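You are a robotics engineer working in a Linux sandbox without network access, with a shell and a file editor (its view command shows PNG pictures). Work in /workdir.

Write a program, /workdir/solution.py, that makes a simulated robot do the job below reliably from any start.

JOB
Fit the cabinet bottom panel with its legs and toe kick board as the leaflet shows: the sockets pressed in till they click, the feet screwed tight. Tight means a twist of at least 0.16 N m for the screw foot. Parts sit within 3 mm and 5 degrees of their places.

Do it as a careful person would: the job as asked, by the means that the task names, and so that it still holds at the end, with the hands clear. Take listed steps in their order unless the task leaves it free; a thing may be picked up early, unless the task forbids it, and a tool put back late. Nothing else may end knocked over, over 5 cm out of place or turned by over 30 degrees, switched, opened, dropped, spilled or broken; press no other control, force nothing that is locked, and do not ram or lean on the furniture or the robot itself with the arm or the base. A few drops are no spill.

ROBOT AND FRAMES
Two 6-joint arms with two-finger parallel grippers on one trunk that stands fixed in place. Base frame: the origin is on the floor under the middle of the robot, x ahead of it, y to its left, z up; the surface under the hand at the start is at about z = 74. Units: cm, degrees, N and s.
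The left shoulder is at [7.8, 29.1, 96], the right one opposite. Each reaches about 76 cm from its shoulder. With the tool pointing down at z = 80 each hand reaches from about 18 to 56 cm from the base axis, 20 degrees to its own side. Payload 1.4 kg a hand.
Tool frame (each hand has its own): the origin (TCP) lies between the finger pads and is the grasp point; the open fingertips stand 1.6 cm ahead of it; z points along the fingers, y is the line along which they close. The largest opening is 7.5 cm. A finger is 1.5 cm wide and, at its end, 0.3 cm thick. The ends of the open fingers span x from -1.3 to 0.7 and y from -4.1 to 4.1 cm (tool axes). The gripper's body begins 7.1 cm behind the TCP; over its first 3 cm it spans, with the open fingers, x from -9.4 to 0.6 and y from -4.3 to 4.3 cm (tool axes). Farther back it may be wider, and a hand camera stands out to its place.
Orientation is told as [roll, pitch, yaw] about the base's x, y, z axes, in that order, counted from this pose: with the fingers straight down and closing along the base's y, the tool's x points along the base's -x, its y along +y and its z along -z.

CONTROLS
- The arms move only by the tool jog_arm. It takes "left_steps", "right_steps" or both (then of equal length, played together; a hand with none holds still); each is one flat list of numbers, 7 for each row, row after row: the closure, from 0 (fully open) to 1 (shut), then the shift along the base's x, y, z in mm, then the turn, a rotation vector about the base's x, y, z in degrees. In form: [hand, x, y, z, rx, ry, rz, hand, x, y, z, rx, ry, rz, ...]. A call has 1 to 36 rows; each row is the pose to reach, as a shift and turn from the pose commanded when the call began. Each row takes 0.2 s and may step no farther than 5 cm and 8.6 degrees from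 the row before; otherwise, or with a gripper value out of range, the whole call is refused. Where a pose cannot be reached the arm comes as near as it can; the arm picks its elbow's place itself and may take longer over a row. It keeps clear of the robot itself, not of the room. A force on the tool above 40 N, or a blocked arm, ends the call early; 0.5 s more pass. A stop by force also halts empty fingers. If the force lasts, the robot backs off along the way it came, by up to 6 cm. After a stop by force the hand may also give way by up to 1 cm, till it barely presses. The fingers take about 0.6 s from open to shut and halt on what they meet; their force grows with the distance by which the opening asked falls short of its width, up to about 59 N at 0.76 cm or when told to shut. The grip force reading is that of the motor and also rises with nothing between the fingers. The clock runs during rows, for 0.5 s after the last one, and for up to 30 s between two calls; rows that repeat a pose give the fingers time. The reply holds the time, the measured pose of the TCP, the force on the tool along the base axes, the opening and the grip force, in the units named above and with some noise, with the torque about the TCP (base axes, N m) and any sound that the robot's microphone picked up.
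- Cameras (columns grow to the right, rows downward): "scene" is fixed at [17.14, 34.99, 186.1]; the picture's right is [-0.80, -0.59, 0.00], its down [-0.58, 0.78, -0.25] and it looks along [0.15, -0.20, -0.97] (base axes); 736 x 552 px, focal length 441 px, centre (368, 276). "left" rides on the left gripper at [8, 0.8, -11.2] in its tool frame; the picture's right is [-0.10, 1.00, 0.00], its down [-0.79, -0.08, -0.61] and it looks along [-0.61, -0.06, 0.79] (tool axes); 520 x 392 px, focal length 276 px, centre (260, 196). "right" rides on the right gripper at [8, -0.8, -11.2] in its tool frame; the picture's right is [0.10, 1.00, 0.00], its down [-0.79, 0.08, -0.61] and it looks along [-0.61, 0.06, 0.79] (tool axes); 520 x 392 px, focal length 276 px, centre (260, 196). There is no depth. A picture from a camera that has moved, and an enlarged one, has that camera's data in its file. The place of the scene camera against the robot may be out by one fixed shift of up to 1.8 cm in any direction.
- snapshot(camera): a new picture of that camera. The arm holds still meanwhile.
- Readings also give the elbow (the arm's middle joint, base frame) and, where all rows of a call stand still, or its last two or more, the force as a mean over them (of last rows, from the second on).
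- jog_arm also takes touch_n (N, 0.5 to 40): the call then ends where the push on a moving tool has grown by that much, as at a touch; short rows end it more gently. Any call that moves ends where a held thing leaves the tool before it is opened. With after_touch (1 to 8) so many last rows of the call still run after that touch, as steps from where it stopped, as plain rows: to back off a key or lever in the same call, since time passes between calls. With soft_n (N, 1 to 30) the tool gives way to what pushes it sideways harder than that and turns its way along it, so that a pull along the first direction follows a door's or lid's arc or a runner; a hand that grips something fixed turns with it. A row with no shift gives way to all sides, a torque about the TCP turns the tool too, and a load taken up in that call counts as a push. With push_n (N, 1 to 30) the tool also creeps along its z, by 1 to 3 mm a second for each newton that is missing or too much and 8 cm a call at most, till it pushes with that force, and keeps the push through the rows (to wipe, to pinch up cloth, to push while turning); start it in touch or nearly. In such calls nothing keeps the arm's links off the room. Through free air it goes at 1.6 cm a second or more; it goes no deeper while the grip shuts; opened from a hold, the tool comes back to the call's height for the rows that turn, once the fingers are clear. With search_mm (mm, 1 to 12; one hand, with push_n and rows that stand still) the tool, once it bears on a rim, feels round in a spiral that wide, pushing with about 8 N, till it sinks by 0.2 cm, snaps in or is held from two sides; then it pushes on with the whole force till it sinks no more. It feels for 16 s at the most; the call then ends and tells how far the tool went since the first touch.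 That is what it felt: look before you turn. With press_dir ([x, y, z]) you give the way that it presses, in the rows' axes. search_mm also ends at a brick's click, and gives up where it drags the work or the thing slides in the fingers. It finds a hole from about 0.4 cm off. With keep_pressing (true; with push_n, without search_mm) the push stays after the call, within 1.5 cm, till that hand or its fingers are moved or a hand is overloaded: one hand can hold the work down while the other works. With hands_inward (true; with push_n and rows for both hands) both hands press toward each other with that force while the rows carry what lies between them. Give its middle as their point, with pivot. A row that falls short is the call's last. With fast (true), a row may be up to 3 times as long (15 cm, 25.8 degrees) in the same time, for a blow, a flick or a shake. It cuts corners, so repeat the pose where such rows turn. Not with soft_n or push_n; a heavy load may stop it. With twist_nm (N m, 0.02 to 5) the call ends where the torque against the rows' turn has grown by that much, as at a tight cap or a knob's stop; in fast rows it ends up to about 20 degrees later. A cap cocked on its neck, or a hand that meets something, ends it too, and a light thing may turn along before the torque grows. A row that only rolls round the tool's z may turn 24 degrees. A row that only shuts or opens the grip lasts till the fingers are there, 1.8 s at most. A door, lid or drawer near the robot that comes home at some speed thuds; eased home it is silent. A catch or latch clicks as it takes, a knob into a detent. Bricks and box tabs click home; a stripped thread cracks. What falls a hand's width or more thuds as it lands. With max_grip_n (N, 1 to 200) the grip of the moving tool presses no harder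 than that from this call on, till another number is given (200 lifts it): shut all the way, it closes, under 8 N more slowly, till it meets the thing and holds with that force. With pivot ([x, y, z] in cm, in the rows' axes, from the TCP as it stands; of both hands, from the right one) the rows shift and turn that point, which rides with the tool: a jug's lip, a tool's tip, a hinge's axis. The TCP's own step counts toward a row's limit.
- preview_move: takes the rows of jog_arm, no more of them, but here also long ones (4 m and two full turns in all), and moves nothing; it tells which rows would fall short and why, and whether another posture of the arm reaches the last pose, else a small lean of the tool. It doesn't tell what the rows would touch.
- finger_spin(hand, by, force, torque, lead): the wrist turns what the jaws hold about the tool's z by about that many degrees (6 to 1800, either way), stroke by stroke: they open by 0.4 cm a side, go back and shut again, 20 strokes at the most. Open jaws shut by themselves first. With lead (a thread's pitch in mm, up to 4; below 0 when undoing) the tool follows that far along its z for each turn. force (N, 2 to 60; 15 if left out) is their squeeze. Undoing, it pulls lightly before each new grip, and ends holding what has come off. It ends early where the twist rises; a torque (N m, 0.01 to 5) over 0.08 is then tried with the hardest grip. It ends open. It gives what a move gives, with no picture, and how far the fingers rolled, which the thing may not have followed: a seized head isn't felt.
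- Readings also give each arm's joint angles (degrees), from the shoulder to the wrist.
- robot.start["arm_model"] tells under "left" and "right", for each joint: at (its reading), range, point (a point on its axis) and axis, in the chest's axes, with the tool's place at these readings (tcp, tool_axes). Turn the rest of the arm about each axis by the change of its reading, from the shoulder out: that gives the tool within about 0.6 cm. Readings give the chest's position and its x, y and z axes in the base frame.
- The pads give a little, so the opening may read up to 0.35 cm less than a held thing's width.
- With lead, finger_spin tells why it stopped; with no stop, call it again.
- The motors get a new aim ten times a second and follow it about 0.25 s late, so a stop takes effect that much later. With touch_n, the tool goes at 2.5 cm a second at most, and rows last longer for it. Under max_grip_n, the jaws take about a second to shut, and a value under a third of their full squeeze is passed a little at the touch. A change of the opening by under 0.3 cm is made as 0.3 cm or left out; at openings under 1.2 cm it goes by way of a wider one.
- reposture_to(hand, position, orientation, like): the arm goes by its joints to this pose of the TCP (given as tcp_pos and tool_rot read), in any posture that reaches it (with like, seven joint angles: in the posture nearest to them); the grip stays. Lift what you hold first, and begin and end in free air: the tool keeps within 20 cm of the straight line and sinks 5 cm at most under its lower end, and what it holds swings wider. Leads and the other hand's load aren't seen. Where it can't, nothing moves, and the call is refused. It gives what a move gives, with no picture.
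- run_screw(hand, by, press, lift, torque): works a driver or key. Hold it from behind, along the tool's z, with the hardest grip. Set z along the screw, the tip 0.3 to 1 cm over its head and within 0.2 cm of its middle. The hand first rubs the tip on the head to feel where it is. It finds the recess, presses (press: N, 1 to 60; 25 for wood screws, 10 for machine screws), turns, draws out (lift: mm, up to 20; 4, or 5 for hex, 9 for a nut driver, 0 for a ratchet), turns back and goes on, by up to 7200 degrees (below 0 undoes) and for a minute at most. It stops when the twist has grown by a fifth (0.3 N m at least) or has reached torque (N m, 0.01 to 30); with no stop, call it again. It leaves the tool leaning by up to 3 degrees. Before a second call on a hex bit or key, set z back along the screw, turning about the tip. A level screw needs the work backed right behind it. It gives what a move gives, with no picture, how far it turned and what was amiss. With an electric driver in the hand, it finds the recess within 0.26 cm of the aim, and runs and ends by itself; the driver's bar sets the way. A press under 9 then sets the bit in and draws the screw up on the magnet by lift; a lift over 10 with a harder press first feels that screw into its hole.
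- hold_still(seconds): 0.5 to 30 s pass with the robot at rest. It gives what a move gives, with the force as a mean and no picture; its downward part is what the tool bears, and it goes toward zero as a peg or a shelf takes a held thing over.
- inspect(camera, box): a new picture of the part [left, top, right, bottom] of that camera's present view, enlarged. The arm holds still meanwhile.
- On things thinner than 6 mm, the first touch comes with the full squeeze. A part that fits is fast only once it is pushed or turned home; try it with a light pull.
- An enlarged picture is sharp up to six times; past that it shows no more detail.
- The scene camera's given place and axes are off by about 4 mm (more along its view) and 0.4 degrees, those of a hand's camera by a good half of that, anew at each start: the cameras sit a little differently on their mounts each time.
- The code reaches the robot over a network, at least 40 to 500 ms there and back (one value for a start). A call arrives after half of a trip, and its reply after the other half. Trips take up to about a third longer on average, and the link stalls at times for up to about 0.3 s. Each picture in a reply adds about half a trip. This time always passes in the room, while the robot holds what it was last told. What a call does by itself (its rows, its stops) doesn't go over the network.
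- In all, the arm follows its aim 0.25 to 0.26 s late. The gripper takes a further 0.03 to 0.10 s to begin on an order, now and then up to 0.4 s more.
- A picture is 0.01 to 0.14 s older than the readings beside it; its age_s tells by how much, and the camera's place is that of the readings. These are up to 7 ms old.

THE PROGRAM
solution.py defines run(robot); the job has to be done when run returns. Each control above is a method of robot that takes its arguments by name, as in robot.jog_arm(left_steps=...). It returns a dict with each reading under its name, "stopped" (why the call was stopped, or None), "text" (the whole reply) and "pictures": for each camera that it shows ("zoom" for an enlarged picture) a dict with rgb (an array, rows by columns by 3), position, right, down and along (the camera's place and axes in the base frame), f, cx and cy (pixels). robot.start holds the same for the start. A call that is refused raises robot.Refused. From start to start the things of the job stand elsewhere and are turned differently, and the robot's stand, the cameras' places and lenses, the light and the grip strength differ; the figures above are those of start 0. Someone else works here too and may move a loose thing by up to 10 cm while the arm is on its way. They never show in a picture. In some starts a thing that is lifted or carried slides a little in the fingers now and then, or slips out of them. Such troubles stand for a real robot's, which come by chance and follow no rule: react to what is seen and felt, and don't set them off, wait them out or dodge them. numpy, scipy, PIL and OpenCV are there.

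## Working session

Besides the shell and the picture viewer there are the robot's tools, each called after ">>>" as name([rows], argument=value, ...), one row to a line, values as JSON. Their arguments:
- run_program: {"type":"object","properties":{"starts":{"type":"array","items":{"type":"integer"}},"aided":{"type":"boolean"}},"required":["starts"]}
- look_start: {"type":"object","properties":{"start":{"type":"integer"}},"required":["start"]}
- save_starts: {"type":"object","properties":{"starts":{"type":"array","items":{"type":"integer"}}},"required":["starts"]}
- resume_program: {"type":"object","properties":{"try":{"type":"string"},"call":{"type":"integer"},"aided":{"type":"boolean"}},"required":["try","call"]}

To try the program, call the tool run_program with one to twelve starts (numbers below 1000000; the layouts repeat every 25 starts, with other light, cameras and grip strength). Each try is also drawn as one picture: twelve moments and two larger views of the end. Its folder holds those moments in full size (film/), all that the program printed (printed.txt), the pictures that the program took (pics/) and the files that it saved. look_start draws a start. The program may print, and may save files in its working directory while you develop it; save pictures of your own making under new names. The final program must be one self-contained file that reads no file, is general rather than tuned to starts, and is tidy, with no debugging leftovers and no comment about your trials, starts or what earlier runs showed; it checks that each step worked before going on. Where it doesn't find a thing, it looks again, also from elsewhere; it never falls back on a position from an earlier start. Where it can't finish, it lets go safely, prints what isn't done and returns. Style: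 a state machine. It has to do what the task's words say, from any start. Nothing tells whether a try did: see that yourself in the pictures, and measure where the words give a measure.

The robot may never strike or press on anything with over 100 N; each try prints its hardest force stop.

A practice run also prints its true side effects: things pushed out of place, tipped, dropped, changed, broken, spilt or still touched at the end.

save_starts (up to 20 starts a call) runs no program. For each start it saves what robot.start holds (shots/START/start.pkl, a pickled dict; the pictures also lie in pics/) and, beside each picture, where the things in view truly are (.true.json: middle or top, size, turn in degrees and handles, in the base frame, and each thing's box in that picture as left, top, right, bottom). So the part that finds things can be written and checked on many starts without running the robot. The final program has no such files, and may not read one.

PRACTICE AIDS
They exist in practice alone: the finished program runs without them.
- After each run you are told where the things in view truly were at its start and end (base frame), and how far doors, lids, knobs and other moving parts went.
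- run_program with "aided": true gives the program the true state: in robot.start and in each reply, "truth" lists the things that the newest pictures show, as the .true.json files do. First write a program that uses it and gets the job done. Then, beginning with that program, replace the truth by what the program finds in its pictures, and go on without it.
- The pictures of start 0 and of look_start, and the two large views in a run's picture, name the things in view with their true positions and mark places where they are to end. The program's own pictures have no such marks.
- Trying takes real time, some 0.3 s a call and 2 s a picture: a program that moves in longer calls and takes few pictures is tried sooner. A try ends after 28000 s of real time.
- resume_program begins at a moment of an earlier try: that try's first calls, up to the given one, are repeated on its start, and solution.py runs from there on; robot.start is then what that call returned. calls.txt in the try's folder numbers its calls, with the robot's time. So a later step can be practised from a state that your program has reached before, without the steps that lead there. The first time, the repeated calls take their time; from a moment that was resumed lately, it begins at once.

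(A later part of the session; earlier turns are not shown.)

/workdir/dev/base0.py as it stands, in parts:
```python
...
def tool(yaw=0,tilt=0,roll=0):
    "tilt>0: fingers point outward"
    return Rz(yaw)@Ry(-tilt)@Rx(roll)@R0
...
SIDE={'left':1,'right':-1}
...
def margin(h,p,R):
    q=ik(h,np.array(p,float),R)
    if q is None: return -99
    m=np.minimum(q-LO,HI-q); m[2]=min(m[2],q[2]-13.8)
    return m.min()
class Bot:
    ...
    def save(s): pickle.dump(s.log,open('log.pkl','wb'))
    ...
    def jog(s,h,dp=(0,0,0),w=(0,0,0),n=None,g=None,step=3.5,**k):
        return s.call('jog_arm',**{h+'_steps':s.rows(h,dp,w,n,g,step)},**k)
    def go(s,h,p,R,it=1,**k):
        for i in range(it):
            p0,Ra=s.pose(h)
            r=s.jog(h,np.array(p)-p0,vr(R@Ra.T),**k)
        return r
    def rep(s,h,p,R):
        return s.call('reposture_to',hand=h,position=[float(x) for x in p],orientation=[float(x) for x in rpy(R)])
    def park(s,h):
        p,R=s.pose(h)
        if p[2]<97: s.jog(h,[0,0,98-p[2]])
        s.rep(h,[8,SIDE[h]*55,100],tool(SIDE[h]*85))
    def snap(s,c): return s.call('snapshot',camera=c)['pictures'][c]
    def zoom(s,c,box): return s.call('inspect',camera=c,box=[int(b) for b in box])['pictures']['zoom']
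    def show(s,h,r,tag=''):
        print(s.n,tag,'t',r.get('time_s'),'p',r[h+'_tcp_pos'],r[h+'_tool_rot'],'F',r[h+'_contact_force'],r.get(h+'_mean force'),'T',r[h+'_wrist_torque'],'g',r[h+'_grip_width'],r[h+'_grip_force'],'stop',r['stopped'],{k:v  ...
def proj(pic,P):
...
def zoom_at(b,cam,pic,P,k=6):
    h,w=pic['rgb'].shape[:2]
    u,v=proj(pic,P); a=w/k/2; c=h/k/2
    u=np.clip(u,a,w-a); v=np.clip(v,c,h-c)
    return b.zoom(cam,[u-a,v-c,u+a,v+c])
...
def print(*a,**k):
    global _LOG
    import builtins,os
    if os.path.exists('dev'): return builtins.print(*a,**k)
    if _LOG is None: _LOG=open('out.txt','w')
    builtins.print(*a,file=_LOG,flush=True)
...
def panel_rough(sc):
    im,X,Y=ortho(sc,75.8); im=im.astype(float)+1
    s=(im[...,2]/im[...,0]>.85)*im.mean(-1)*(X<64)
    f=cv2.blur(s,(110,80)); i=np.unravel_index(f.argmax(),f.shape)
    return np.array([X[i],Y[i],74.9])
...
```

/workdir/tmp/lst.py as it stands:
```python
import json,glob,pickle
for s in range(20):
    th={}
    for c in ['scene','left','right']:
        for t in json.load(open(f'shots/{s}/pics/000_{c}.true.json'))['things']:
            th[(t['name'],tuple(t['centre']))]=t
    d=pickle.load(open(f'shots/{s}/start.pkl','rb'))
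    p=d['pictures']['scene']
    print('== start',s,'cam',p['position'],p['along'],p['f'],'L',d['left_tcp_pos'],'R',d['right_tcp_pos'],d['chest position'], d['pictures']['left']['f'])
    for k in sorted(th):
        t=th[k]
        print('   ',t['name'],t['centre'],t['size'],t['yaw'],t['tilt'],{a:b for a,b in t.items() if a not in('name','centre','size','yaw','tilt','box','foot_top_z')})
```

```bash
cd /workdir && python tmp/lst.py > tmp/lst.txt; head -c 14000 tmp/lst.txt; cat tmp/grid.py tmp/mont.py tmp/crop.py
```

```text
== start 0 cam [ 17.14  34.99 186.1 ] [ 0.1462 -0.1975 -0.9693] 441.2 L [29.75, 15.19, 102.66] R [26.44, -45.75, 101.55] [0.01, -0.01, 95.99] 275.8
    cabinet bottom panel [39.9, 10.0, 74.9] [30.0, 22.2, 1.8] -90.0 0 {}
    kick clip [25.0, 14.8, 74.8] [4.0, 6.4, 1.6] 0.0 0 {}
    kick clip [29.9, 39.4, 74.8] [4.0, 6.4, 1.6] 22.0 0 {}
    leg socket [39.5, 54.9, 75.8] [5.6, 4.4, 3.6] -149.0 0 {}
    leg socket [50.0, 32.7, 76.6] [5.6, 4.4, 3.6] -90.0 0 {}
    leg socket [60.1, 50.1, 75.8] [5.6, 4.4, 3.6] -74.0 0 {}
    leg socket [60.9, 40.9, 75.8] [5.6, 4.4, 3.6] 59.0 0 {}
    plinth leg [44.9, -40.9, 77.8] [3.0, 3.0, 7.6] -90.0 0 {}
    plinth leg [49.2, -25.9, 77.8] [3.0, 3.0, 7.6] 164.0 0 {}
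    plinth leg [58.3, -17.6, 77.8] [3.0, 3.0, 7.6] -141.0 0 {}
    plinth leg [61.2, -25.3, 75.5] [3.0, 3.0, 7.6] -103.0 90 {}
    screw foot [22.8, -8.8, 75.6] [4.8, 4.8, 3.3] 156.0 52 {}
    screw foot [23.4, -17.0, 75.6] [4.8, 4.8, 3.3] 172.0 0 {}
    screw foot [36.1, -20.2, 75.8] [4.8, 4.8, 3.3] -90.0 0 {}
    screw foot [57.4, 13.9, 75.6] [4.8, 4.8, 3.3] 21.0 0 {}
    toe kick board [41.9, -31.5, 79.4] [30.0, 3.3, 9.6] 2.0 0 {}
== start 1 cam [ -5.62 -10.13 215.37] [ 0.3182  0.0534 -0.9465] 758.3 L [28.14, 43.19, 95.72] R [33.83, -20.18, 95.9] [0.01, -0.01, 96.0] 275.8
    kick clip [36.6, 26.0, 74.8] [4.0, 6.4, 1.6] 129.0 0 {}
    kick clip [56.1, 44.5, 74.8] [4.0, 6.4, 1.6] -174.0 0 {}
    leg holder [45.0, -21.2, 74.9] [15.0, 29.0, 1.8] -90.0 0 {}
    leg socket [32.4, 34.4, 75.8] [5.6, 4.4, 3.6] -25.0 0 {}
    leg socket [43.1, 43.7, 75.8] [5.6, 4.4, 3.6] -96.0 0 {}
    leg socket [53.6, 26.0, 76.6] [5.6, 4.4, 3.6] -91.0 0 {}
    leg socket [64.7, 37.1, 75.8] [5.6, 4.4, 3.6] 55.0 0 {}
    plinth leg [28.5, -19.3, 77.8] [3.0, 3.0, 7.6] -179.0 0 {}
    plinth leg [64.3, -1.4, 77.8] [3.0, 3.0, 7.6] 92.0 0 {}
    plinth leg [66.7, -11.4, 77.8] [3.0, 3.0, 7.6] -33.0 0 {}
    plinth leg [68.7, -26.5, 77.8] [3.0, 3.0, 7.6] 138.0 0 {}
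    screw foot [28.7, -4.3, 75.6] [4.8, 4.8, 3.3] 25.0 0 {}
    screw foot [28.7, 3.1, 75.6] [4.8, 4.8, 3.3] -178.0 0 {}
    screw foot [41.1, -25.2, 75.8] [4.8, 4.8, 3.3] -90.0 0 {}
    screw foot [41.1, -17.2, 75.8] [4.8, 4.8, 3.3] -90.0 0 {}
    toe kick board [48.0, -37.5, 79.4] [30.0, 3.3, 9.6] -15.0 0 {}
== start 2 cam [ 25.92  34.44 179.46] [ 0.2269 -0.3196 -0.92  ] 567.2 L [26.99, 44.86, 95.82] R [35.02, -18.15, 95.87] [0.02, 0.01, 95.99] 275.8
    kick clip [38.0, 40.4, 74.8] [4.0, 6.4, 1.6] 179.0 0 {}
    kick clip [40.4, 53.8, 74.8] [4.0, 6.4, 1.6] -107.0 0 {}
    leg holder [48.9, -17.7, 74.9] [15.0, 29.0, 1.8] -94.0 0 {}
    leg socket [36.7, 31.2, 75.8] [5.6, 4.4, 3.6] 84.0 0 {}
    leg socket [52.3, 39.3, 76.6] [5.6, 4.4, 3.6] -86.0 0 {}
    leg socket [52.8, 30.7, 76.6] [5.6, 4.4, 3.6] -86.0 0 {}
    leg socket [59.3, 50.1, 75.8] [5.6, 4.4, 3.6] -12.0 0 {}
    plinth leg [66.1, 8.5, 77.8] [3.0, 3.0, 7.6] -127.0 0 {}
    plinth leg [67.1, -2.1, 77.8] [3.0, 3.0, 7.6] -43.0 0 {}
    plinth leg [68.2, -18.0, 77.8] [3.0, 3.0, 7.6] 53.0 0 {}
    plinth leg [70.0, -25.9, 75.5] [3.0, 3.0, 7.6] -95.0 90 {}
    screw foot [33.1, -4.7, 75.6] [4.8, 4.8, 3.3] -110.0 0 {}
    screw foot [33.4, -13.3, 75.7] [4.8, 4.8, 3.3] -114.0 6 {}
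    screw foot [37.0, -21.0, 75.8] [4.8, 4.8, 3.3] -94.0 0 {}
    screw foot [44.8, -21.5, 75.8] [4.8, 4.8, 3.3] -94.0 0 {}
    toe kick board [55.5, -30.6, 79.4] [30.0, 3.3, 9.6] 2.0 0 {}
== start 3 cam [ 23.42  -4.92 187.87] [ 0.2044  0.0077 -0.9789] 546.3 L [28.57, 42.8, 98.34] R [36.29, -27.42, 95.87] [-0.01, 0.01, 96.01] 275.8
    kick clip [34.3, 26.5, 74.8] [4.0, 6.4, 1.6] 15.0 0 {}
    kick clip [36.5, 40.2, 74.8] [4.0, 6.4, 1.6] -39.0 0 {}
    leg holder [45.0, -21.2, 74.9] [15.0, 29.0, 1.8] -90.0 0 {}
    leg socket [45.5, 47.9, 75.8] [5.6, 4.4, 3.6] 100.0 0 {}
    leg socket [47.1, 36.1, 76.6] [5.6, 4.4, 3.6] -88.0 0 {}
    leg socket [57.9, 45.3, 75.8] [5.6, 4.4, 3.6] -100.0 0 {}
    leg socket [65.7, 39.0, 75.8] [5.6, 4.4, 3.6] -70.0 0 {}
    plinth leg [27.2, -19.5, 77.8] [3.0, 3.0, 7.6] 73.0 0 {}
    plinth leg [48.1, -32.6, 75.9] [3.0, 3.0, 7.6] 42.0 79 {}
    plinth leg [61.3, -6.7, 77.8] [3.0, 3.0, 7.6] -5.0 0 {}
    plinth leg [62.2, -33.4, 75.5] [3.0, 3.0, 7.6] 38.0 90 {}
    screw foot [29.5, -5.7, 75.6] [4.8, 4.8, 3.3] -96.0 0 {}
    screw foot [31.1, -33.1, 75.6] [4.8, 4.8, 3.3] -154.0 0 {}
    screw foot [41.1, -25.2, 75.8] [4.8, 4.8, 3.3] -90.0 0 {}
    screw foot [41.1, -17.2, 75.8] [4.8, 4.8, 3.3] -90.0 0 {}
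    toe kick board [45.6, -47.2, 78.8] [30.0, 3.3, 9.6] -14.0 0 {}
== start 4 cam [ -6.9   33.74 219.48] [ 0.298  -0.0761 -0.9515] 758.3 L [36.2, 22.98, 95.88] R [32.33, -8.35, 95.85] [-0.01, -0.0, 96.03] 275.8
    cabinet bottom panel [39.9, 20.0, 74.9] [30.0, 22.2, 1.8] -90.0 0 {}
    kick clip [30.3, 53.0, 74.8] [4.0, 6.4, 1.6] -49.0 0 {}
    kick clip [33.1, 44.1, 74.8] [4.0, 6.4, 1.6] -135.0 0 {}
    leg socket [23.8, 37.1, 75.8] [5.6, 4.4, 3.6] -114.0 0 {}
    leg socket [36.6, 65.5, 75.8] [5.6, 4.4, 3.6] -95.0 0 {}
    leg socket [56.8, 28.7, 75.8] [5.6, 4.4, 3.6] -75.0 0 {}
    leg socket [58.8, 63.1, 75.8] [5.6, 4.4, 3.6] -79.0 0 {}
    plinth leg [22.6, 12.5, 77.8] [3.0, 3.0, 7.6] 62.0 0 {}
    plinth leg [55.9, 8.9, 77.8] [3.0, 3.0, 7.6] 35.0 0 {}
    plinth leg [56.6, 2.6, 77.8] [3.0, 3.0, 7.6] -109.0 0 {}
    plinth leg [57.6, 15.2, 77.8] [3.0, 3.0, 7.6] -169.0 0 {}
    screw foot [23.1, -10.6, 75.6] [4.8, 4.8, 3.3] 96.0 0 {}
    screw foot [29.9, -4.9, 75.8] [4.8, 4.8, 3.3] -89.0 0 {}
    screw foot [37.9, -12.7, 75.8] [4.8, 4.8, 3.3] -89.0 0 {}
    screw foot [58.3, -11.6, 75.6] [4.8, 4.8, 3.3] -7.0 0 {}
    toe kick board [38.7, -24.8, 79.4] [30.0, 3.3, 9.6] 5.0 0 {}
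== start 5 cam [ 25.06   2.52 185.28] [ 0.1618 -0.1553 -0.9745] 459.3 L [30.68, 38.07, 95.67] R [26.76, -28.73, 95.89] [0.01, 0.01, 95.99] 275.8
    kick clip [34.9, 12.7, 74.8] [4.0, 6.4, 1.6] -23.0 0 {}
    kick clip [67.7, 19.6, 74.8] [4.0, 6.4, 1.6] 139.0 0 {}
    leg holder [50.0, -36.2, 74.9] [15.0, 29.0, 1.8] -90.0 0 {}
    leg socket [38.9, 24.3, 75.8] [5.6, 4.4, 3.6] 95.0 0 {}
    leg socket [50.2, 12.6, 76.6] [5.6, 4.4, 3.6] -92.0 0 {}
    leg socket [50.6, 21.2, 76.6] [5.6, 4.4, 3.6] -92.0 0 {}
    leg socket [68.2, 0.4, 75.8] [5.6, 4.4, 3.6] 1.0 0 {}
    plinth leg [34.5, -23.5, 77.8] [3.0, 3.0, 7.6] -106.0 0 {}
    plinth leg [52.8, -46.0, 77.8] [3.0, 3.0, 7.6] 118.0 0 {}
    plinth leg [66.1, -24.5, 77.8] [3.0, 3.0, 7.6] 84.0 0 {}
    plinth leg [69.1, -6.7, 77.8] [3.0, 3.0, 7.6] 157.0 0 {}
    screw foot [32.5, -29.4, 75.6] [4.8, 4.8, 3.3] -4.0 0 {}
    screw foot [34.1, -16.9, 75.6] [4.8, 4.8, 3.3] -83.0 0 {}
    screw foot [38.3, -40.2, 75.8] [4.8, 4.8, 3.3] -90.0 0 {}
    screw foot [71.2, -38.0, 75.6] [4.8, 4.8, 3.3] 87.0 0 {}
    toe kick board [58.0, -53.5, 79.4] [30.0, 3.3, 9.6] 8.0 0 {}
== start 6 cam [ 25.91 -55.55 168.02] [ 0.2677  0.5377 -0.7995] 640.4 L [25.93, 47.15, 95.87] R [26.48, -45.81, 95.66] [-0.0, 0.01, 96.02] 275.8
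    kick clip [33.6, 25.1, 74.8] [4.0, 6.4, 1.6] -143.0 0 {}
    kick clip [51.4, 56.6, 74.8] [4.0, 6.4, 1.6] 87.0 0 {}
    leg socket [36.0, 34.7, 75.8] [5.6, 4.4, 3.6] -101.0 0 {}
    leg socket [42.2, 45.5, 75.8] [5.6, 4.4, 3.6] 156.0 0 {}
    leg socket [51.6, 37.5, 76.6] [5.6, 4.4, 3.6] -92.0 0 {}
    leg socket [75.5, 41.2, 75.8] [5.6, 4.4, 3.6] -117.0 0 {}
    plinth leg [53.9, -15.2, 78.0] [3.0, 3.0, 7.6] -90.0 0 {}
    plinth leg [66.0, 11.6, 77.8] [3.0, 3.0, 7.6] -117.0 0 {}
    plinth leg [68.7, 1.8, 77.8] [3.0, 3.0, 7.6] -23.0 0 {}
    plinth leg [70.0, -11.1, 77.8] [3.0, 3.0, 7.6] -80.0 0 {}
    screw foot [32.6, -17.1, 75.6] [4.8, 4.8, 3.3] -27.0 0 {}
    screw foot [38.3, -7.2, 75.8] [4.8, 4.8, 3.3] -90.0 0 {}
    screw foot [46.1, -7.2, 75.8] [4.8, 4.8, 3.3] -90.0 0 {}
    screw foot [64.5, -26.8, 75.6] [4.8, 4.8, 3.3] -73.0 0 {}
    socket holder [55.8, 41.6, 74.9] [16.5, 15.0, 1.8] -92.0 0 {}
    toe kick board [53.5, -39.7, 78.8] [30.0, 3.3, 9.6] -169.0 0 {}
== start 7 cam [ -4.01 -68.29 192.23] [ 0.3414  0.523  -0.781 ] 699.4 L [31.71, 10.71, 95.87] R [30.22, -14.26, 95.9] [0.01, -0.01, 96.0] 275.8
    cabinet bottom panel [39.9, 10.0, 74.9] [30.0, 22.2, 1.8] -90.0 0 {}
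    kick clip [22.5, 41.8, 74.8] [4.0, 6.4, 1.6] -1.0 0 {}
    kick clip [29.6, 33.7, 74.8] [4.0, 6.4, 1.6] -170.0 0 {}
    leg socket [23.7, 19.7, 75.8] [5.6, 4.4, 3.6] -136.0 0 {}
    leg socket [43.0, 55.4, 75.8] [5.6, 4.4, 3.6] 126.0 0 {}
    leg socket [58.4, 35.8, 75.8] [5.6, 4.4, 3.6] -50.0 0 {}
    leg socket [64.0, 44.3, 75.8] [5.6, 4.4, 3.6] -112.0 0 {}
    plinth leg [39.6, -25.3, 75.5] [3.0, 3.0, 7.6] 93.0 90 {}
    plinth leg [57.2, 8.3, 77.8] [3.0, 3.0, 7.6] -27.0 0 {}
    plinth leg [58.1, -4.7, 77.8] [3.0, 3.0, 7.6] -142.0 0 {}
    plinth leg [59.4, -25.0, 75.5] [3.0, 3.0, 7.6] 45.0 90 {}
    screw foot [24.3, -12.9, 75.7] [4.8, 4.8, 3.3] -62.0 6 {}
    screw foot [36.1, -20.2, 75.8] [4.8, 4.8, 3.3] -90.0 0 {}
    screw foot [36.1, -12.2, 75.8] [4.8, 4.8, 3.3] -90.0 0 {}
    screw foot [41.9, -42.4, 75.6] [4.8, 4.8, 3.3] -111.0 0 {}
    toe kick board [38.9, -31.8, 79.4] [30.0, 3.3, 9.6] 0.0 0 {}
== start 8 cam [ 22.26   6.14 182.93] [ 0.2356  0.108  -0.9658] 621.3 L [28.56, 56.79, 95.9] R [31.78, -10.41, 95.9] [-0.01, 0.01, 95.99] 275.8
    kick clip [32.8, 49.1, 74.8] [4.0, 6.4, 1.6] -72.0 0 {}
    kick clip [35.2, 63.3, 74.8] [4.0, 6.4, 1.6] 81.0 0 {}
    leg holder [41.8, -7.4, 74.9] [15.0, 29.0, 1.8] -90.0 0 {}
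    leg socket [47.0, 41.3, 76.6] [5.6, 4.4, 3.6] -88.0 0 {}
    leg socket [54.8, 50.1, 76.6] [5.6, 4.4, 3.6] -88.0 0 {}
    leg socket [55.9, 60.9, 75.8] [5.6, 4.4, 3.6] 175.0 0 {}
    leg socket [62.5, 30.8, 75.8] [5.6, 4.4, 3.6] 136.0 0 {}
    plinth leg [29.3, 22.3, 77.8] [3.0, 3.0, 7.6] 29.0 0 {}
    plinth leg [59.8, -4.6, 77.8] [3.0, 3.0, 7.6] -14.0 0 {}
    plinth leg [63.9, 7.7, 77.8] [3.0, 3.0, 7.6] -163.0 0 {}
    plinth leg [66.2, 0.9, 77.8] [3.0, 3.0, 7.6] -130.0 0 {}
    screw foot [28.7, 4.3, 75.6] [4.8, 4.8, 3.3] -84.0 0 {}
    screw foot [30.1, -3.4, 75.8] [4.8, 4.8, 3.3] -90.0 0 {}
    screw foot [30.2, -11.4, 75.8] [4.8, 4.8, 3.3] -90.0 0 {}
    screw foot [38.0, -11.4, 75.8] [4.8, 4.8, 3.3] -90.0 0 {}
    toe kick board [42.7, -23.4, 79.4] [30.0, 3.3, 9.6] -9.0 0 {}
== start 9 cam [ 12.47  10.97 186.87] [ 0.1916 -0.0332 -0.9809] 587.5 L [27.9, 44.19, 95.7] R [32.42, -22.47, 95.9] [0.0, 0.02, 95.99] 275.8
    kick clip [23.5, 33.6, 74.8] [4.0, 6.4, 1.6] -127.0 0 {}
    kick clip [27.7, 41.8, 74.8] [4.0, 6.4, 1.6] -104.0 0 {}
    leg holder [40.0, -16.2, 74.9] [15.0, 29.0, 1.8] -90.0 0 {}
    leg socket [22.7, 17.2, 75.8] [5.6, 4.4, 3.6] -133.0 0 {}
    leg socket [30.5, 50.9, 75.8] [5.6, 4.4, 3.6] -176.0 0 {}
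    leg socket [49.4, 51.1, 75.8] [5.6, 4.4, 3.6] 75.0 0 {}
    leg socket [51.2, 40.5, 76.6] [5.6, 4.4, 3.6] -94.0 0 {}
    plinth leg [36.0, -42.7, 77.8] [3.0, 3.0, 7.6] -33.0 0 {}
    plinth leg [57.8, -0.4, 77.8] [3.0, 3.0, 7.6] 69.0 0 {}
    plinth leg [59.0, -10.2, 77.8] [3.0, 3.0, 7.6] 22.0 0 {}
    plinth leg [61.7, -17.7, 77.8] [3.0, 3.0, 7.6] -42.0 0 {}
    screw foot [20.5, -17.4, 75.6] [4.8, 4.8, 3.3] 56.0 0 {}
    screw foot [24.5, -4.0, 75.6] [4.8, 4.8, 3.3] 4.0 0 {}
    screw foot [36.1, -20.2, 75.8] [4.8, 4.8, 3.3] -90.0 0 {}
    screw foot [36.1, -12.2, 75.8] [4.8, 4.8, 3.3] -90.0 0 {}
    toe kick board [37.7, -31.4, 79.4] [30.0, 3.3, 9.6] -6.0 0 {}
== start 10 cam [ -1.81 -99.87 225.04] [ 0.2677  0.5465 -0.7935] 758.3 L [28.32, 43.17, 95.78] R [36.72, -21.13, 95.75] [0.01, -0.01, 96.01] 275.8
    board holder [51.7, -31.1, 75.2] [14.0, 6.0, 2.4] 180.0 0 {}
    kick clip [30.0, 36.1, 74.8] [4.0, 6.4, 1.6] 169.0 0 {}
    kick clip [40.2, 54.4, 74.8] [4.0, 6.4, 1.6] 154.0 0 {}
    leg holder [44.0, -15.5, 74.9] [15.0, 29.0, 1.8] -85.0 0 {}
    leg socket [42.1, 30.4, 75.8] [5.6, 4.4, 3.6] 175.0 0 {}
    leg socket [50.8, 32.5, 76.6] [5.6, 4.4, 3.6] -95.0 0 {}
    leg socket [55.2, 54.1, 75.8] [5.6, 4.4, 3.6] 5.0 0 {}
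    leg socket [59.5, 40.4, 76.6] [5.6, 4.4, 3.6] -95.0 0 {}
    plinth leg [41.8, -42.7, 77.8] [3.0, 3.0, 7.6] -9.0 0 {}
    plinth leg [61.0, -1.4, 77.8] [3.0, 3.0, 7.6] 155.0 0 {}
    plinth leg [61.5, 6.4, 77.8] [3.0, 3.0, 7.6] 38.0 0 {}
    plinth leg [69.6, -23.7, 77.8] [3.0, 3.0, 7.6] 1.0 0 {}
    screw foot [39.8, -11.9, 75.8] [4.8, 4.8, 3.3] -85.0 0 {}
    screw foot [40.5, -19.9, 75.8] [4.8, 4.8, 3.3] -85.0 0 {}
    screw foot [62.4, -11.8, 75.6] [4.8, 4.8, 3.3] 85.0 0 {}
    toe kick board [51.7, -30.1, 79.4] [30.0, 3.3, 9.6] 0.0 0 {}
== start 11 cam [  9.09   8.22 181.76] [ 0.2561  0.0193 -0.9665] 560.6 L [22.9, 50.2, 95.83] R [31.87, -9.63, 95.84] [-0.02, 0.0, 96.0] 275.8
    kick clip [30.1, 60.0, 74.8] [4.0, 6.4, 1.6] 67.0 0 {}
    kick clip [43.1, 62.5, 74.8] [4.0, 6.4, 1.6] -85.0 0 {}
    leg holder [40.0, -6.2, 74.9] [15.0, 29.0, 1.8] -90.0 0 {}
    leg socket [30.4, 48.4, 75.8] [5.6, 4.4, 3.6] -106.0 0 {}
    leg socket [31.8, 40.0, 75.8] [5.6, 4.4, 3.6] 18.0 0 {}
    leg socket [40.9, 41.6, 76.6] [5.6, 4.4, 3.6] -87.0 0 {}
    leg socket [67.1, 40.0, 75.8] [5.6, 4.4, 3.6] 161.0 0 {}
    plinth leg [23.4, 15.3, 77.8] [3.0, 3.0, 7.6] 44.0 0 {}
    plinth leg [32.5, -27.6, 77.8] [3.0, 3.0, 7.6] 160.0 0 {}
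    plinth leg [59.3, -7.1, 77.8] [3.0, 3.0, 7.6] 149.0 0 {}
    plinth leg [60.5, 3.6, 77.8] [3.0, 3.0, 7.6] 18.0 0 {}
    screw foot [20.4, -2.0, 75.6] [4.8, 4.8, 3.3] -121.0 0 {}
    screw foot [23.3, -11.6, 75.6] [4.8, 4.8, 3.3] 17.0 0 {}
    screw foot [36.1, -10.2, 75.8] [4.8, 4.8, 3.3] -90.0 0 {}
    screw foot [36.1, -2.2, 75.8] [4.8, 4.8, 3.3] -90.0 0 {}
    toe kick board [44.1, -20.9, 79.4] [30.0, 3.3, 9.6] -2.0 0 {}
== start 12 cam [ -2.96  37.58 214.12] [ 0.3387 -0.1419 -0.9301] 758.3 L [25.64, 47.08, 100.91] R [32.13, -9.2, 95.86] [-0.0, 0.0, 96.01] 275.8
    kick clip [37.2, 59.7, 74.8] [4.0, 6.4, 1.6] -173.0 0 {}
    kick clip [61.6, 29.7, 74.8] [4.0, 6.4, 1.6] 116.0 0 {}
    leg holder [45.0, -6.2, 74.9] [15.0, 29.0, 1.8] -90.0 0 {}
    leg socket [38.8, 42.8, 75.8] [5.6, 4.4, 3.6] 6.0 0 {}
    leg socket [47.0, 51.3, import cv2,sys,numpy as np
sys.path.insert(0,'tmp'); from mont import mont
ims=[]
for f in sys.argv[3:]:
    i=cv2.imread(f); i=(255*(i/255.)**.6).astype('uint8'); k=float(sys.argv[2]); i=cv2.resize(i,None,fx=k,fy=k,interpolation=cv2.INTER_CUBIC)
    for x in range(0,int(i.shape[1]/k),20):
        for y in range(0,int(i.shape[0]/k),20):
            cv2.circle(i,(int(x*k),int(y*k)),2 if x%100==0 and y%100==0 else 0,(0,0,255) if x%100 or y%100 else (0,255,0),-1)
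    ims.append(i)
mont(ims,sys.argv[1],2,1,[f[-14:] for f in sys.argv[3:]])
import sys,cv2,numpy as np
def mont(files,out,cols=2,scale=1.0,labels=None):
    ims=[cv2.imread(f) if isinstance(f,str) else f for f in files]
    ims=[cv2.resize(i,None,fx=scale,fy=scale,interpolation=cv2.INTER_AREA if scale<1 else cv2.INTER_CUBIC) for i in ims]
    h=max(i.shape[0] for i in ims);w=max(i.shape[1] for i in ims)
    rows=(len(ims)+cols-1)//cols
    M=np.zeros((rows*h,cols*w,3),np.uint8)
    for k,i in enumerate(ims):
        i=i.copy()
        l=labels[k] if labels else (files[k][-30:] if isinstance(files[k],str) else str(k))
        cv2.putText(i,l,(3,14),0,0.45,(0,255,255),1)
        M[k//cols*h:k//cols*h+i.shape[0],k%cols*w:k%cols*w+i.shape[1]]=i
    cv2.imwrite(out,M)
if __name__=='__main__':
    mont(sys.argv[4:],sys.argv[1],int(sys.argv[2]),float(sys.argv[3]))
import sys,cv2
sys.path.insert(0,'tmp'); from mont import mont
ims=[]
w,h=int(sys.argv[3]),int(sys.argv[4])
for f in sys.argv[5:]:
    i=cv2.imread(f);H,W=i.shape[:2]; i=i[H//2-h//2:H//2+h//2,W//2-w//2:W//2+w//2]
    ims.append((255*(i/255.)**.6).astype('uint8'))
mont(ims,sys.argv[1],int(sys.argv[2]),1.5,[f[-22:] for f in sys.argv[5:]])
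```

View /workdir/start0/pics/000_scene.png

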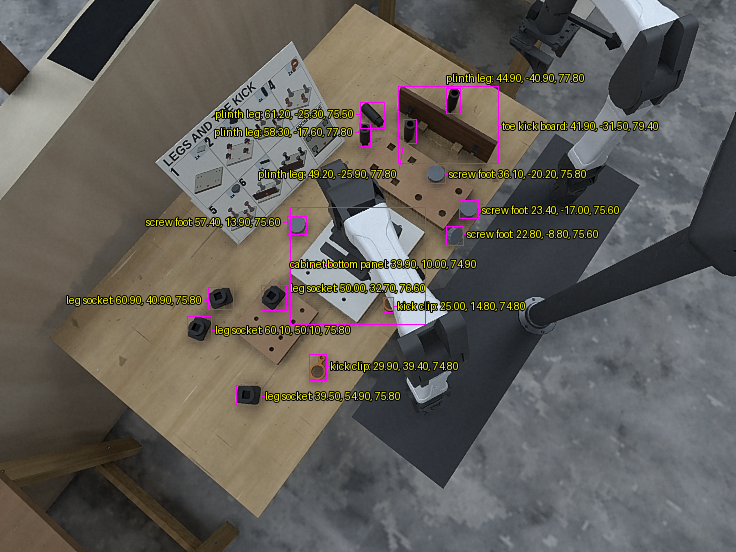

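```bash
cd /workdir && ls runs/003_start1/pics runs/007_start0/pics | head -120 | tr '\n' ' '; python tmp/mont.py tmp/m1.png 3 1.0 runs/007_start0/pics/{015,023,029,045,048,053}_*.png && echo ok
```

```text
runs/003_start1/pics: 000_left.json 000_left.png 000_right.json 000_right.png 000_scene.json 000_scene.png 001_zoom.json 001_zoom.png 002_zoom.json 002_zoom.png 003_zoom.json 003_zoom.png 004_zoom.json 004_zoom.png 005_zoom.json 005_zoom.png 006_zoom.json 006_zoom.png 007_zoom.json 007_zoom.png 008_zoom.json 008_zoom.png  runs/007_start0/pics: 000_left.json 000_left.png 000_right.json 000_right.png 000_scene.json 000_scene.png 007_right.json 007_right.png 008_zoom.json 008_zoom.png 014_right.json 014_right.png 015_zoom.json 015_zoom.png 021_right.json 021_right.png 023_zoom.json 023_zoom.png 029_left.json 029_left.png 031_left.json 031_left.png 034_left.json 034_left.png 036_left.json 036_left.png 038_left.json 038_left.png 045_left.json 045_left.png 048_left.json 048_left.png 051_left.json 051_left.png 053_left.json 053_left.png 057_right.json 057_right.png 058_zoom.json 058_zoom.png ok
```

View /workdir/tmp/m1.png

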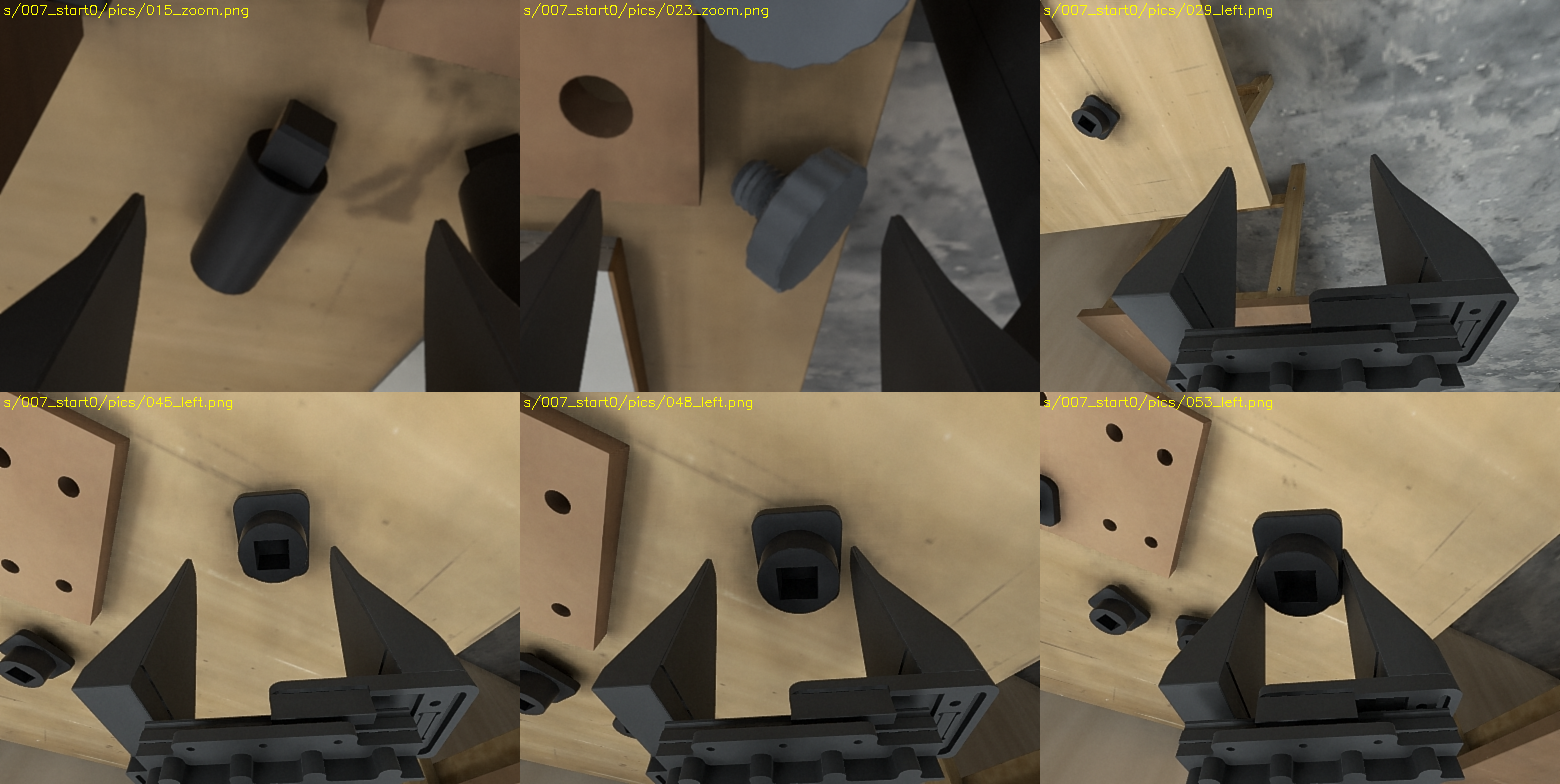

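```bash
cd /workdir && cat dev/e4.py; cut -c1-210 runs/009_start1/out.txt | head -70
```

```text
def run(robot):
    b=Bot(robot); D=[]
    for h in SIDE: b.park(h)
    sc=b.snap('scene'); pc=panel_rough(sc)
    for h,off,yaw,tilt in [('left',[0,3],-20,0),('left',[6,0],-20,30),('left',[3,0],40,15),('right',[0,-8],40,20)]:
        R=tool(yaw,tilt); c=np.r_[pc[:2]+off,84.]
        if h=='right': b.park('left')
        b.rep(h,c,R); b.jog(h,g=1,n=3); C=[c.copy(),R]
        def mv(p,Rn,n=3,tag=''):
            r=b.jog(h,p-C[0],vr(Rn@C[1].T),n=max(n,int(np.linalg.norm(p-C[0])/3+1),int(np.linalg.norm(vr(Rn@C[1].T))/8+1))); C[0]=p.copy();C[1]=Rn
            r=b.jog(h,n=2)
            pm,Rm=b.pose(h); q=ik(h,pm,Rm); qc=ik(h,p,Rn); _,_,pts,axs=chain(h,q)
            J=np.r_[np.cross(axs,pm-pts).T/100,axs.T]; W=np.r_[r[h+'_mean force'],r[h+'_wrist_torque']]
            D.append((h,q,qc,J,W)); print(tag,pm-c,vr(Rm@R.T),'dq',qc-q,'tau',-J.T@W,'W',W,r['stopped'])
        for z in [80,78,77,76,75,74,73]: mv(np.r_[c[:2],z],R,tag=z)
        for d,w in [([1,0,0],[0,0,0]),([0,1,0],[0,0,0]),([0,-1,0],[0,0,0]),([0,0,0],[0,3,0]),([0,0,0],[3,0,0])]: mv(np.r_[c[:2],74]+d,rv(w)@R,tag=str((d,w)))
        mv(c+[0,0,3],R,tag='up')
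    pickle.dump(D,open('D.pkl','wb'))
80 [ 0.06 -0.04 -3.7 ] [-0.07 -0.19 -0.  ] dq [-0.02  0.27  0.23 -0.31 -0.04 -0.02] tau [ 0.05  0.17  0.07 -0.04  0.02 -0.05] W [ 0.02 -0.02  0.45  0.    0.03  0.05] None
78 [ 0.06 -0.07 -5.69] [-0.07 -0.19 -0.  ] dq [-0.05  0.28  0.24 -0.33 -0.04 -0.05] tau [ 0.01  0.11  0.03 -0.04  0.04 -0.03] W [-0.1   0.    0.32 -0.02  0.02  0.03] None
77 [ 0.09 -0.06 -6.65] [0. 0. 0.] dq [-0.01  0.07  0.72 -0.79  0.   -0.01] tau [-0.09  0.86  0.46 -0.02  0.03 -0.02] W [ 0.11 -0.35  1.95  0.02 -0.01  0.01] None
76 [ 0.1  -0.12 -6.71] [-0.03 -0.09 -0.  ] dq [-0.07  1.03  1.17 -2.09 -0.02 -0.07] tau [-0.08  2.14  1.36  0.18  0.05 -0.03] W [ 1.18 -0.98  4.44  0.02 -0.02  0.01] None
75 [ 0.12 -0.12 -6.81] [-0.03 -0.09 -0.  ] dq [-0.06  1.95  1.57 -3.42 -0.02 -0.06] tau [-0.12  3.45  1.74 -0.22  0.08 -0.02] W [ 0.37 -0.55  8.08  0.04  0.    0.  ] None
74 [ 0.11 -0.08 -6.89] [-0.03 -0.09 -0.  ] dq [-0.02  3.07  1.65 -4.61 -0.02 -0.02] tau [-0.11  4.62  1.94 -0.67  0.08 -0.01] W [-0.92  0.23 11.43  0.03 -0.06  0.01] None
73 [ 0.12 -0.08 -6.95] [-0.03 -0.09 -0.  ] dq [-0.02  4.16  1.82 -5.88 -0.02 -0.02] tau [-0.25  5.67  2.07 -1.15  0.13 -0.03] W [-2.34  0.72 14.61  0.05 -0.08  0.02] None
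([1, 0, 0], [0, 0, 0]) [ 0.21 -0.02 -6.89] [ 0.33  1.48 -0.1 ] dq [-0.34  3.26  0.82 -5.52  0.46 -0.24] tau [-0.31  3.99  0.95 -1.41  0.15 -0.  ] W [-3.49  1.29 11.21  0.04 -0.04  0.  ] None
([0, 1, 0], [0, 0, 0]) [ 0.16  0.07 -6.86] [-1.38 -0.56 -0.11] dq [-0.57  3.19  1.72 -3.73  0.91 -0.47] tau [-0.52  4.76  2.47 -0.21  0.23 -0.06] W [ 0.23 -1.52 11.07  0.08 -0.03 -0.01] None
([0, -1, 0], [0, 0, 0]) [ 0.   -0.34 -6.88] [ 0.68  0.39 -0.  ] dq [ 0.54  3.34  0.92 -4.94 -0.38  0.54] tau [ 0.5   3.96  1.   -1.32 -0.1   0.07] W [-2.36  2.79 11.04 -0.02 -0.01  0.01] None
([0, 0, 0], [0, 3, 0]) [ 0.17 -0.1  -6.88] [ 0.06  2.21 -0.19] dq [-0.17  3.47  0.85 -3.68 -0.45 -0.  ] tau [-0.1   3.79  1.2  -1.03  0.06  0.  ] W [-1.95  0.92 10.08  0.07 -0.04  0.  ] None
([0, 0, 0], [3, 0, 0]) [ 0.08 -0.22 -6.91] [ 2.25  0.03 -0.31] dq [ 0.02  3.16  1.36 -4.15  0.65  0.35] tau [ 0.05  4.68  2.33 -0.37  0.04  0.03] W [ 0.94 -0.43 10.99  0.02  0.09 -0.01] None
up [-0.11  0.03  2.77] [ 0.38  0.18 -0.1 ] dq [-0.13 -0.17 -0.26  0.08 -0.24 -0.03] tau [-0.03 -0.29 -0.21 -0.06 -0.   -0.02] W [-0.32  0.06 -0.6   0.02  0.    0.02] None
80 [ 0.16  0.01 -3.66] [-0.35 -0.19  0.05] dq [ 0.18  0.33  0.16 -0.14  0.23  0.02] tau [ 0.04  0.28  0.22  0.07 -0.01  0.03] W [ 0.27  0.01  0.58  0.01  0.03 -0.03] None
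78 [ 0.13  0.   -5.65] [-0.31 -0.1   0.05] dq [ 0.16  0.36  0.18 -0.29  0.24 -0.01] tau [-0.01  0.23  0.02 -0.05  0.01 -0.04] W [-0.45  0.17  0.62 -0.02  0.    0.03] None
77 [ 0.31 -0.14 -6.1 ] [-0.48 -0.57 -0.05] dq [ 0.1   0.9   0.45 -0.6   0.17  0.08] tau [ 0.01  1.17  0.39 -0.1  -0.02  0.05] W [-0.92  0.64  3.02  0.05  0.08 -0.03] None
76 [ 0.66 -0.36 -6.18] [-1.1  -1.52 -0.01] dq [ 0.1   1.94  0.53 -0.6   0.16  0.03] tau [ 0.04  2.26  0.79 -0.1  -0.02  0.01] W [-1.81  1.2   5.64  0.01  0.11 -0.01] None
75 [ 1.17 -0.65 -6.2 ] [-1.61 -2.71  0.03] dq [ 0.06  2.83  0.94 -0.61 -0.05  0.06] tau [-0.07  3.1   1.07 -0.13 -0.03  0.04] W [-2.71  1.5   7.71  0.07  0.13 -0.02] None
74 [ 1.87 -1.02 -6.27] [-2.37 -4.35  0.02] dq [ 0.05  3.57  1.24  0.16 -0.23  0.18] tau [-0.05  4.52  1.72  0.04 -0.08  0.05] W [-3.5   2.01 10.72  0.07  0.11 -0.01] None
73 [ 2.45 -1.33 -6.32] [-3.07 -5.59  0.04] dq [ 0.08  4.4   1.57  0.43 -0.28  0.22] tau [ 0.14  5.75  2.22  0.14 -0.13  0.  ] W [-4.3   2.8  13.42  0.03  0.15  0.03] None
([1, 0, 0], [0, 0, 0]) [ 2.84 -1.32 -6.24] [-2.7  -4.77 -0.09] dq [-0.26  3.53  0.99  0.95 -0.25 -0.04] tau [-0.46  3.79  0.91 -0.36 -0.02  0.03] W [-5.35  2.09  9.57  0.11  0.03  0.03] None
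([0, 1, 0], [0, 0, 0]) [ 2.73 -1.25 -6.17] [-4.14 -6.7  -0.22] dq [-0.59  2.63  1.97  3.25 -0.14 -0.35] tau [-0.8   4.18  2.65  0.91  0.15 -0.06] W [-0.56 -1.47  8.2   0.08  0.03  0.02] None
([0, -1, 0], [0, 0, 0]) [ 2.57 -1.74 -6.24] [-2.24 -6.    0.54] dq [ 0.41  3.34  0.95  2.03 -1.23  0.63] tau [ 0.51  4.04  1.53  0.1  -0.25  0.11] W [-2.74  2.88  9.32  0.    0.03 -0.05] None
([0, 0, 0], [0, 3, 0]) [ 2.8  -1.45 -6.21] [-2.99 -3.93  0.44] dq [-0.16  3.06  1.28  3.12 -1.27 -0.03] tau [-0.02  3.81  1.64  0.21 -0.13  0.02] W [-2.52  1.36  8.46  0.07 -0.04  0.04] None
([0, 0, 0], [3, 0, 0]) [ 2.68 -1.59 -6.23] [-0.63 -6.27  0.34] dq [ 0.    2.94  1.52  2.79 -0.4   0.05] tau [-0.09  4.3   2.61  0.8  -0.09 -0.05] W [-0.14 -0.23  8.53  0.01  0.08  0.05] None
up [-0.07 -0.06  2.63] [ 0.59  0.1  -0.2 ] dq [-0.25 -0.5   0.06  0.06 -0.42  0.17] tau [ 0.02 -0.24 -0.1   0.02  0.    0.02] W [ 0.27 -0.07 -0.56  0.    0.   -0.02] None
80 [ 0.09  0.02 -3.84] [-0.23 -0.32 -0.1 ] dq [ 0.09  0.41 -0.39  0.43  0.03  0.19] tau [ 0.01 -0.15 -0.52 -0.47  0.03  0.06] W [-1.58  0.98  0.37 -0.01  0.03  0.02] None
78 [ 0.08 -0.08 -5.62] [-0.31 -0.39 -0.13] dq [-0.01  0.59 -0.22  0.15  0.06  0.12] tau [ 0.07  0.41  0.18 -0.05 -0.05  0.02] W [-0.04  0.23  1.    0.03  0.   -0.01] None
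77 [ 0.11 -0.1  -6.38] [-0.31 -0.39 -0.13] dq [-0.01  0.75  0.06 -0.29  0.06  0.12] tau [ 0.09  0.97  0.4  -0.11  0.    0.  ] W [-0.27  0.35  2.35 -0.01  0.04  0.02] None
76 [ 0.11 -0.12 -6.45] [-0.24 -0.46 -0.33] dq [-0.07  1.71  0.5  -1.62 -0.03  0.28] tau [-0.01  3.4   2.58  0.81  0.03 -0.13] W [ 2.82 -1.85  6.23  0.01  0.08  0.  ] None
75 [ 0.11 -0.13 -6.53] [-0.24 -0.46 -0.43] dq [-0.08  2.69  0.87 -2.95 -0.02  0.37] tau [ 0.09  3.91  1.63 -0.4  -0.04  0.06] W [-1.38  1.07  9.37  0.03  0.04  0.02] None
74 [ 0.16 -0.11 -6.65] [-0.24 -0.46 -0.73] dq [-0.02  3.64  1.2  -4.14  0.01  0.73] tau [ 0.02  4.98  1.78 -0.83  0.04  0.12] W [-2.84  1.78 12.49  0.02  0.12  0.04] None
73 [ 0.14 -0.13 -6.7 ] [-0.11 -0.48 -0.9 ] dq [-0.1   4.73  1.46 -5.51 -0.1   0.84] tau [ 0.05  6.47  2.47 -0.94  0.02  0.16] W [-3.02  1.99 16.02  0.06  0.18  0.03] None
([1, 0, 0], [0, 0, 0]) [ 0.34  0.05 -6.64] [ 0.7   0.83 -1.42] dq [-0.43  3.83  0.75 -5.4  -0.07  1.03] tau [-0.39  4.51  1.14 -1.31  0.07  0.2 ] W [-4.58  1.84 12.12  0.14  0.08  0.04] None
([0, 1, 0], [0, 0, 0]) [ 0.25  0.14 -6.61] [-1.07 -1.28 -1.34] dq [-0.63  3.75  1.14 -3.07  0.3   0.71] tau [-0.75  5.53  2.71 -0.17  0.2   0.06] W [-1.45 -0.88 12.75  0.14  0.1  -0.02] None
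([0, -1, 0], [0, 0, 0]) [ 0.09 -0.31 -6.66] [ 1.24 -0.14 -0.96] dq [ 0.34  3.72  0.94 -4.86 -1.02  1.43] tau [ 0.66  4.69  1.34 -1.17 -0.26  0.29] W [-2.9   3.66 12.31  0.04  0.12 -0.05] None
([0, 0, 0], [0, 3, 0]) [ 0.31 -0.04 -6.65] [ 0.47  2.33 -0.83] dq [-0.12  3.06  2.18 -4.74 -0.71  0.77] tau [-0.23  4.4   1.41 -1.    0.    0.21] W [-3.11  1.5  11.24  0.14  0.05 -0.03] None
([0, 0, 0], [3, 0, 0]) [ 0.21 -0.11 -6.65] [ 2.69 -0.25 -0.85] dq [ 0.07  3.35  1.67 -4.38  0.18  0.96] tau [ 0.01  5.28  2.47 -0.36 -0.08  0.11] W [-0.69  0.49 12.22  0.07  0.14 -0.01] None
up [-0.04  0.14  2.75] [ 0.5   0.16 -0.17] dq [-0.01 -0.23 -0.16  0.03 -0.32  0.2 ] tau [-0.03 -0.5  -0.46 -0.21  0.03  0.04] W [-0.7   0.41 -0.91 -0.01  0.02 -0.01] None
80 [ 0.06  0.02 -3.69] [-0.08 -0.2   0.13] dq [-0.04  0.29  0.26 -0.44 -0.14  0.15] tau [-0.01  0.33  0.21  0.03 -0.01 -0.01] W [ 0.01  0.07  0.78 -0.02  0.   -0.01] None
78 [ 0.04  0.09 -5.73] [-0.08 -0.2   0.23] dq [-0.13  0.23  0.27 -0.39 -0.13  0.16] tau [-0.07  0.25  0.24  0.09  0.01  0.  ] W [ 0.21  0.33  0.45 -0.02  0.    0.  ] None
77 [ 0.05  0.09 -6.51] [-0.07 -0.06  0.17] dq [-0.09  0.42  0.54 -0.96 -0.06  0.1 ] tau [-0.06  0.49  0.1  -0.12  0.   -0.  ] W [-0.61 -0.28  1.46 -0.03  0.01  0.  ] None
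76 [ 0.17  0.16 -6.55] [ 0.11 -0.43  0.13] dq [-0.1   1.65  0.79 -2.03 -0.13  0.08] tau [-0.03  2.11  0.65 -0.33 -0.05 -0.03] W [-1.74 -1.05  5.9  -0.11  0.03 -0.04] None
75 [ 0.45  0.39 -6.6 ] [ 0.63 -1.04  0.13] dq [-0.1   2.76  1.15 -2.7  -0.07  0.05] tau [-0.15  3.68  1.2  -0.45  0.06 -0.01] W [-2.93 -1.73 10.03 -0.06  0.08  0.02] None
74 [ 0.7   0.57 -6.65] [ 1.01 -1.63  0.09] dq [-0.12  3.95  1.37 -3.4  -0.12  0.01] tau [-0.2   5.41  1.88 -0.52  0.07 -0.02] W [-4.06 -2.39 14.41 -0.07  0.07  0.01] None
73 [ 1.36  1.03 -6.7 ] [ 2.31 -2.89  0.16] dq [ 0.02  4.96  1.63 -2.9   0.28  0.09] tau [-0.01  6.4   2.22 -0.52  0.01 -0.03] W [-4.72 -3.28 16.8  -0.08  0.06 -0.02] None
([1, 0, 0], [0, 0, 0]) [ 1.73  1.12 -6.69] [ 2.35 -2.07  0.28] dq [-0.35  3.93  0.85 -1.72  0.68 -0.34] tau [-0.39  4.55  1.23 -0.67  0.14 -0.12] W [-4.97 -2.33 12.34 -0.06  0.01 -0.07] None
([0, 1, 0], [0, 0, 0]) [ 1.52  1.42 -6.64] [ 1.63 -2.81 -0.22] dq [ 0.57  3.69  1.43 -1.9  -0.18  0.45] tau [ 0.58  5.42  2.2  -0.19 -0.17  0.08] W [-2.24 -3.21 13.54  0.    0.05  0.04] None
([0, -1, 0], [0, 0, 0]) [ 1.69  1.04 -6.72] [ 4.17 -3.94  0.47] dq [-0.46  3.26  1.55  0.81  1.12 -0.46] tau [-0.58  4.78  2.57  0.42  0.22 -0.05] W [-1.55  0.41 11.06 -0.06  0.01  0.  ] None
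([0, 0, 0], [0, 3, 0]) [ 1.66  1.23 -6.69] [ 2.79 -1.31  0.21] dq [-0.14  3.86  0.63  0.65 -0.14  0.05] tau [-0.06  4.54  1.56 -0.37  0.06 -0.01] W [-3.52 -2.36 11.65 -0.01 -0.05  0.01] None
([0, 0, 0], [3, 0, 0]) [ 1.64  1.14 -6.73] [ 5.5  -3.75  0.19] dq [-0.04  3.53  1.26 -0.28 -0.02  0.07] tau [-0.06  4.87  1.99 -0.01  0.06 -0.02] W [-2.96 -1.88 12.18 -0.06 -0.04 -0.02] None
up [ 0.06 -0.09  2.65] [-0.19  0.37  0.03] dq [ 0.17 -0.57  0.17 -0.01  0.12  0.17] tau [-0.01 -0.36 -0.25 -0.02  0.01 -0.01] W [-0.12 -0.04 -0.91  0.03 -0.03 -0.01] None
```

```bash
cd /workdir && cat > dev/e5.py <<'EOF'
def run(robot):
    b=Bot(robot); D=[]
    for h in SIDE: b.park(h)
    sc=b.snap('scene'); pc=panel_rough(sc)
    for h in SIDE:
        p=np.r_[pc[:2]+[-2,0],82];R=tool(-30*SIDE[h],0); print(margin(h,p,R))
        b.rep(h,p,R)
        for g in [0,.4,.8]:
            r=b.jog(h,g=g,n=4); print(h,r[h+'_grip_width']); b.snap(h); b.zoom(h,[173,110,347,241])
        b.jog(h,g=0,n=3); b.park(h)
    b.rep('left',[40,22,93],tool(-90,55))
    for yaw in (0,90):
        b.rep('right',[38,-10,88],tool(yaw)); b.go('right',[38,-10,88],tool(yaw),it=2); b.show('right',b.st)
        pic=b.snap('left'); zoom_at(b,'left',pic,[39,-10,99],1.8)
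        sc=b.snap('scene'); zoom_at(b,'scene',sc,[39,-10,99],4)
    b.save()
EOF
cat dev/base0.py dev/e5.py > solution.py; python - <<'EOF'
exec(open('dev/base0.py').read())
for h in SIDE: print(margin(h,[38,10,82],tool(-30*SIDE[h],0)))
print(margin('left',[40,22,93],tool(-90,55)),margin('right',[38,-10,88],tool(0)),margin('right',[38,-10,88],tool(90)))
EOF
```

```text
35.45757309927848
-99
18.971305793611364 24.864130194030608 26.559492674243735
```

```bash
cd /workdir && sed -i 's/p=np.r_\[pc\[:2\]+\[-2,0\],82\];R=tool(-30\*SIDE\[h\],0)/p=np.r_[pc[:2]+[0,SIDE[h]*4],82];R=tool(-30*SIDE[h],15)/' dev/e5.py && cat dev/base0.py dev/e5.py > solution.py; python - <<'EOF'
exec(open('dev/base0.py').read())
for h in SIDE: print(margin(h,[40,10+4*SIDE[h],82],tool(-30*SIDE[h],15)))
EOF
```

```text
58.06696955322206
38.96345809222365
```

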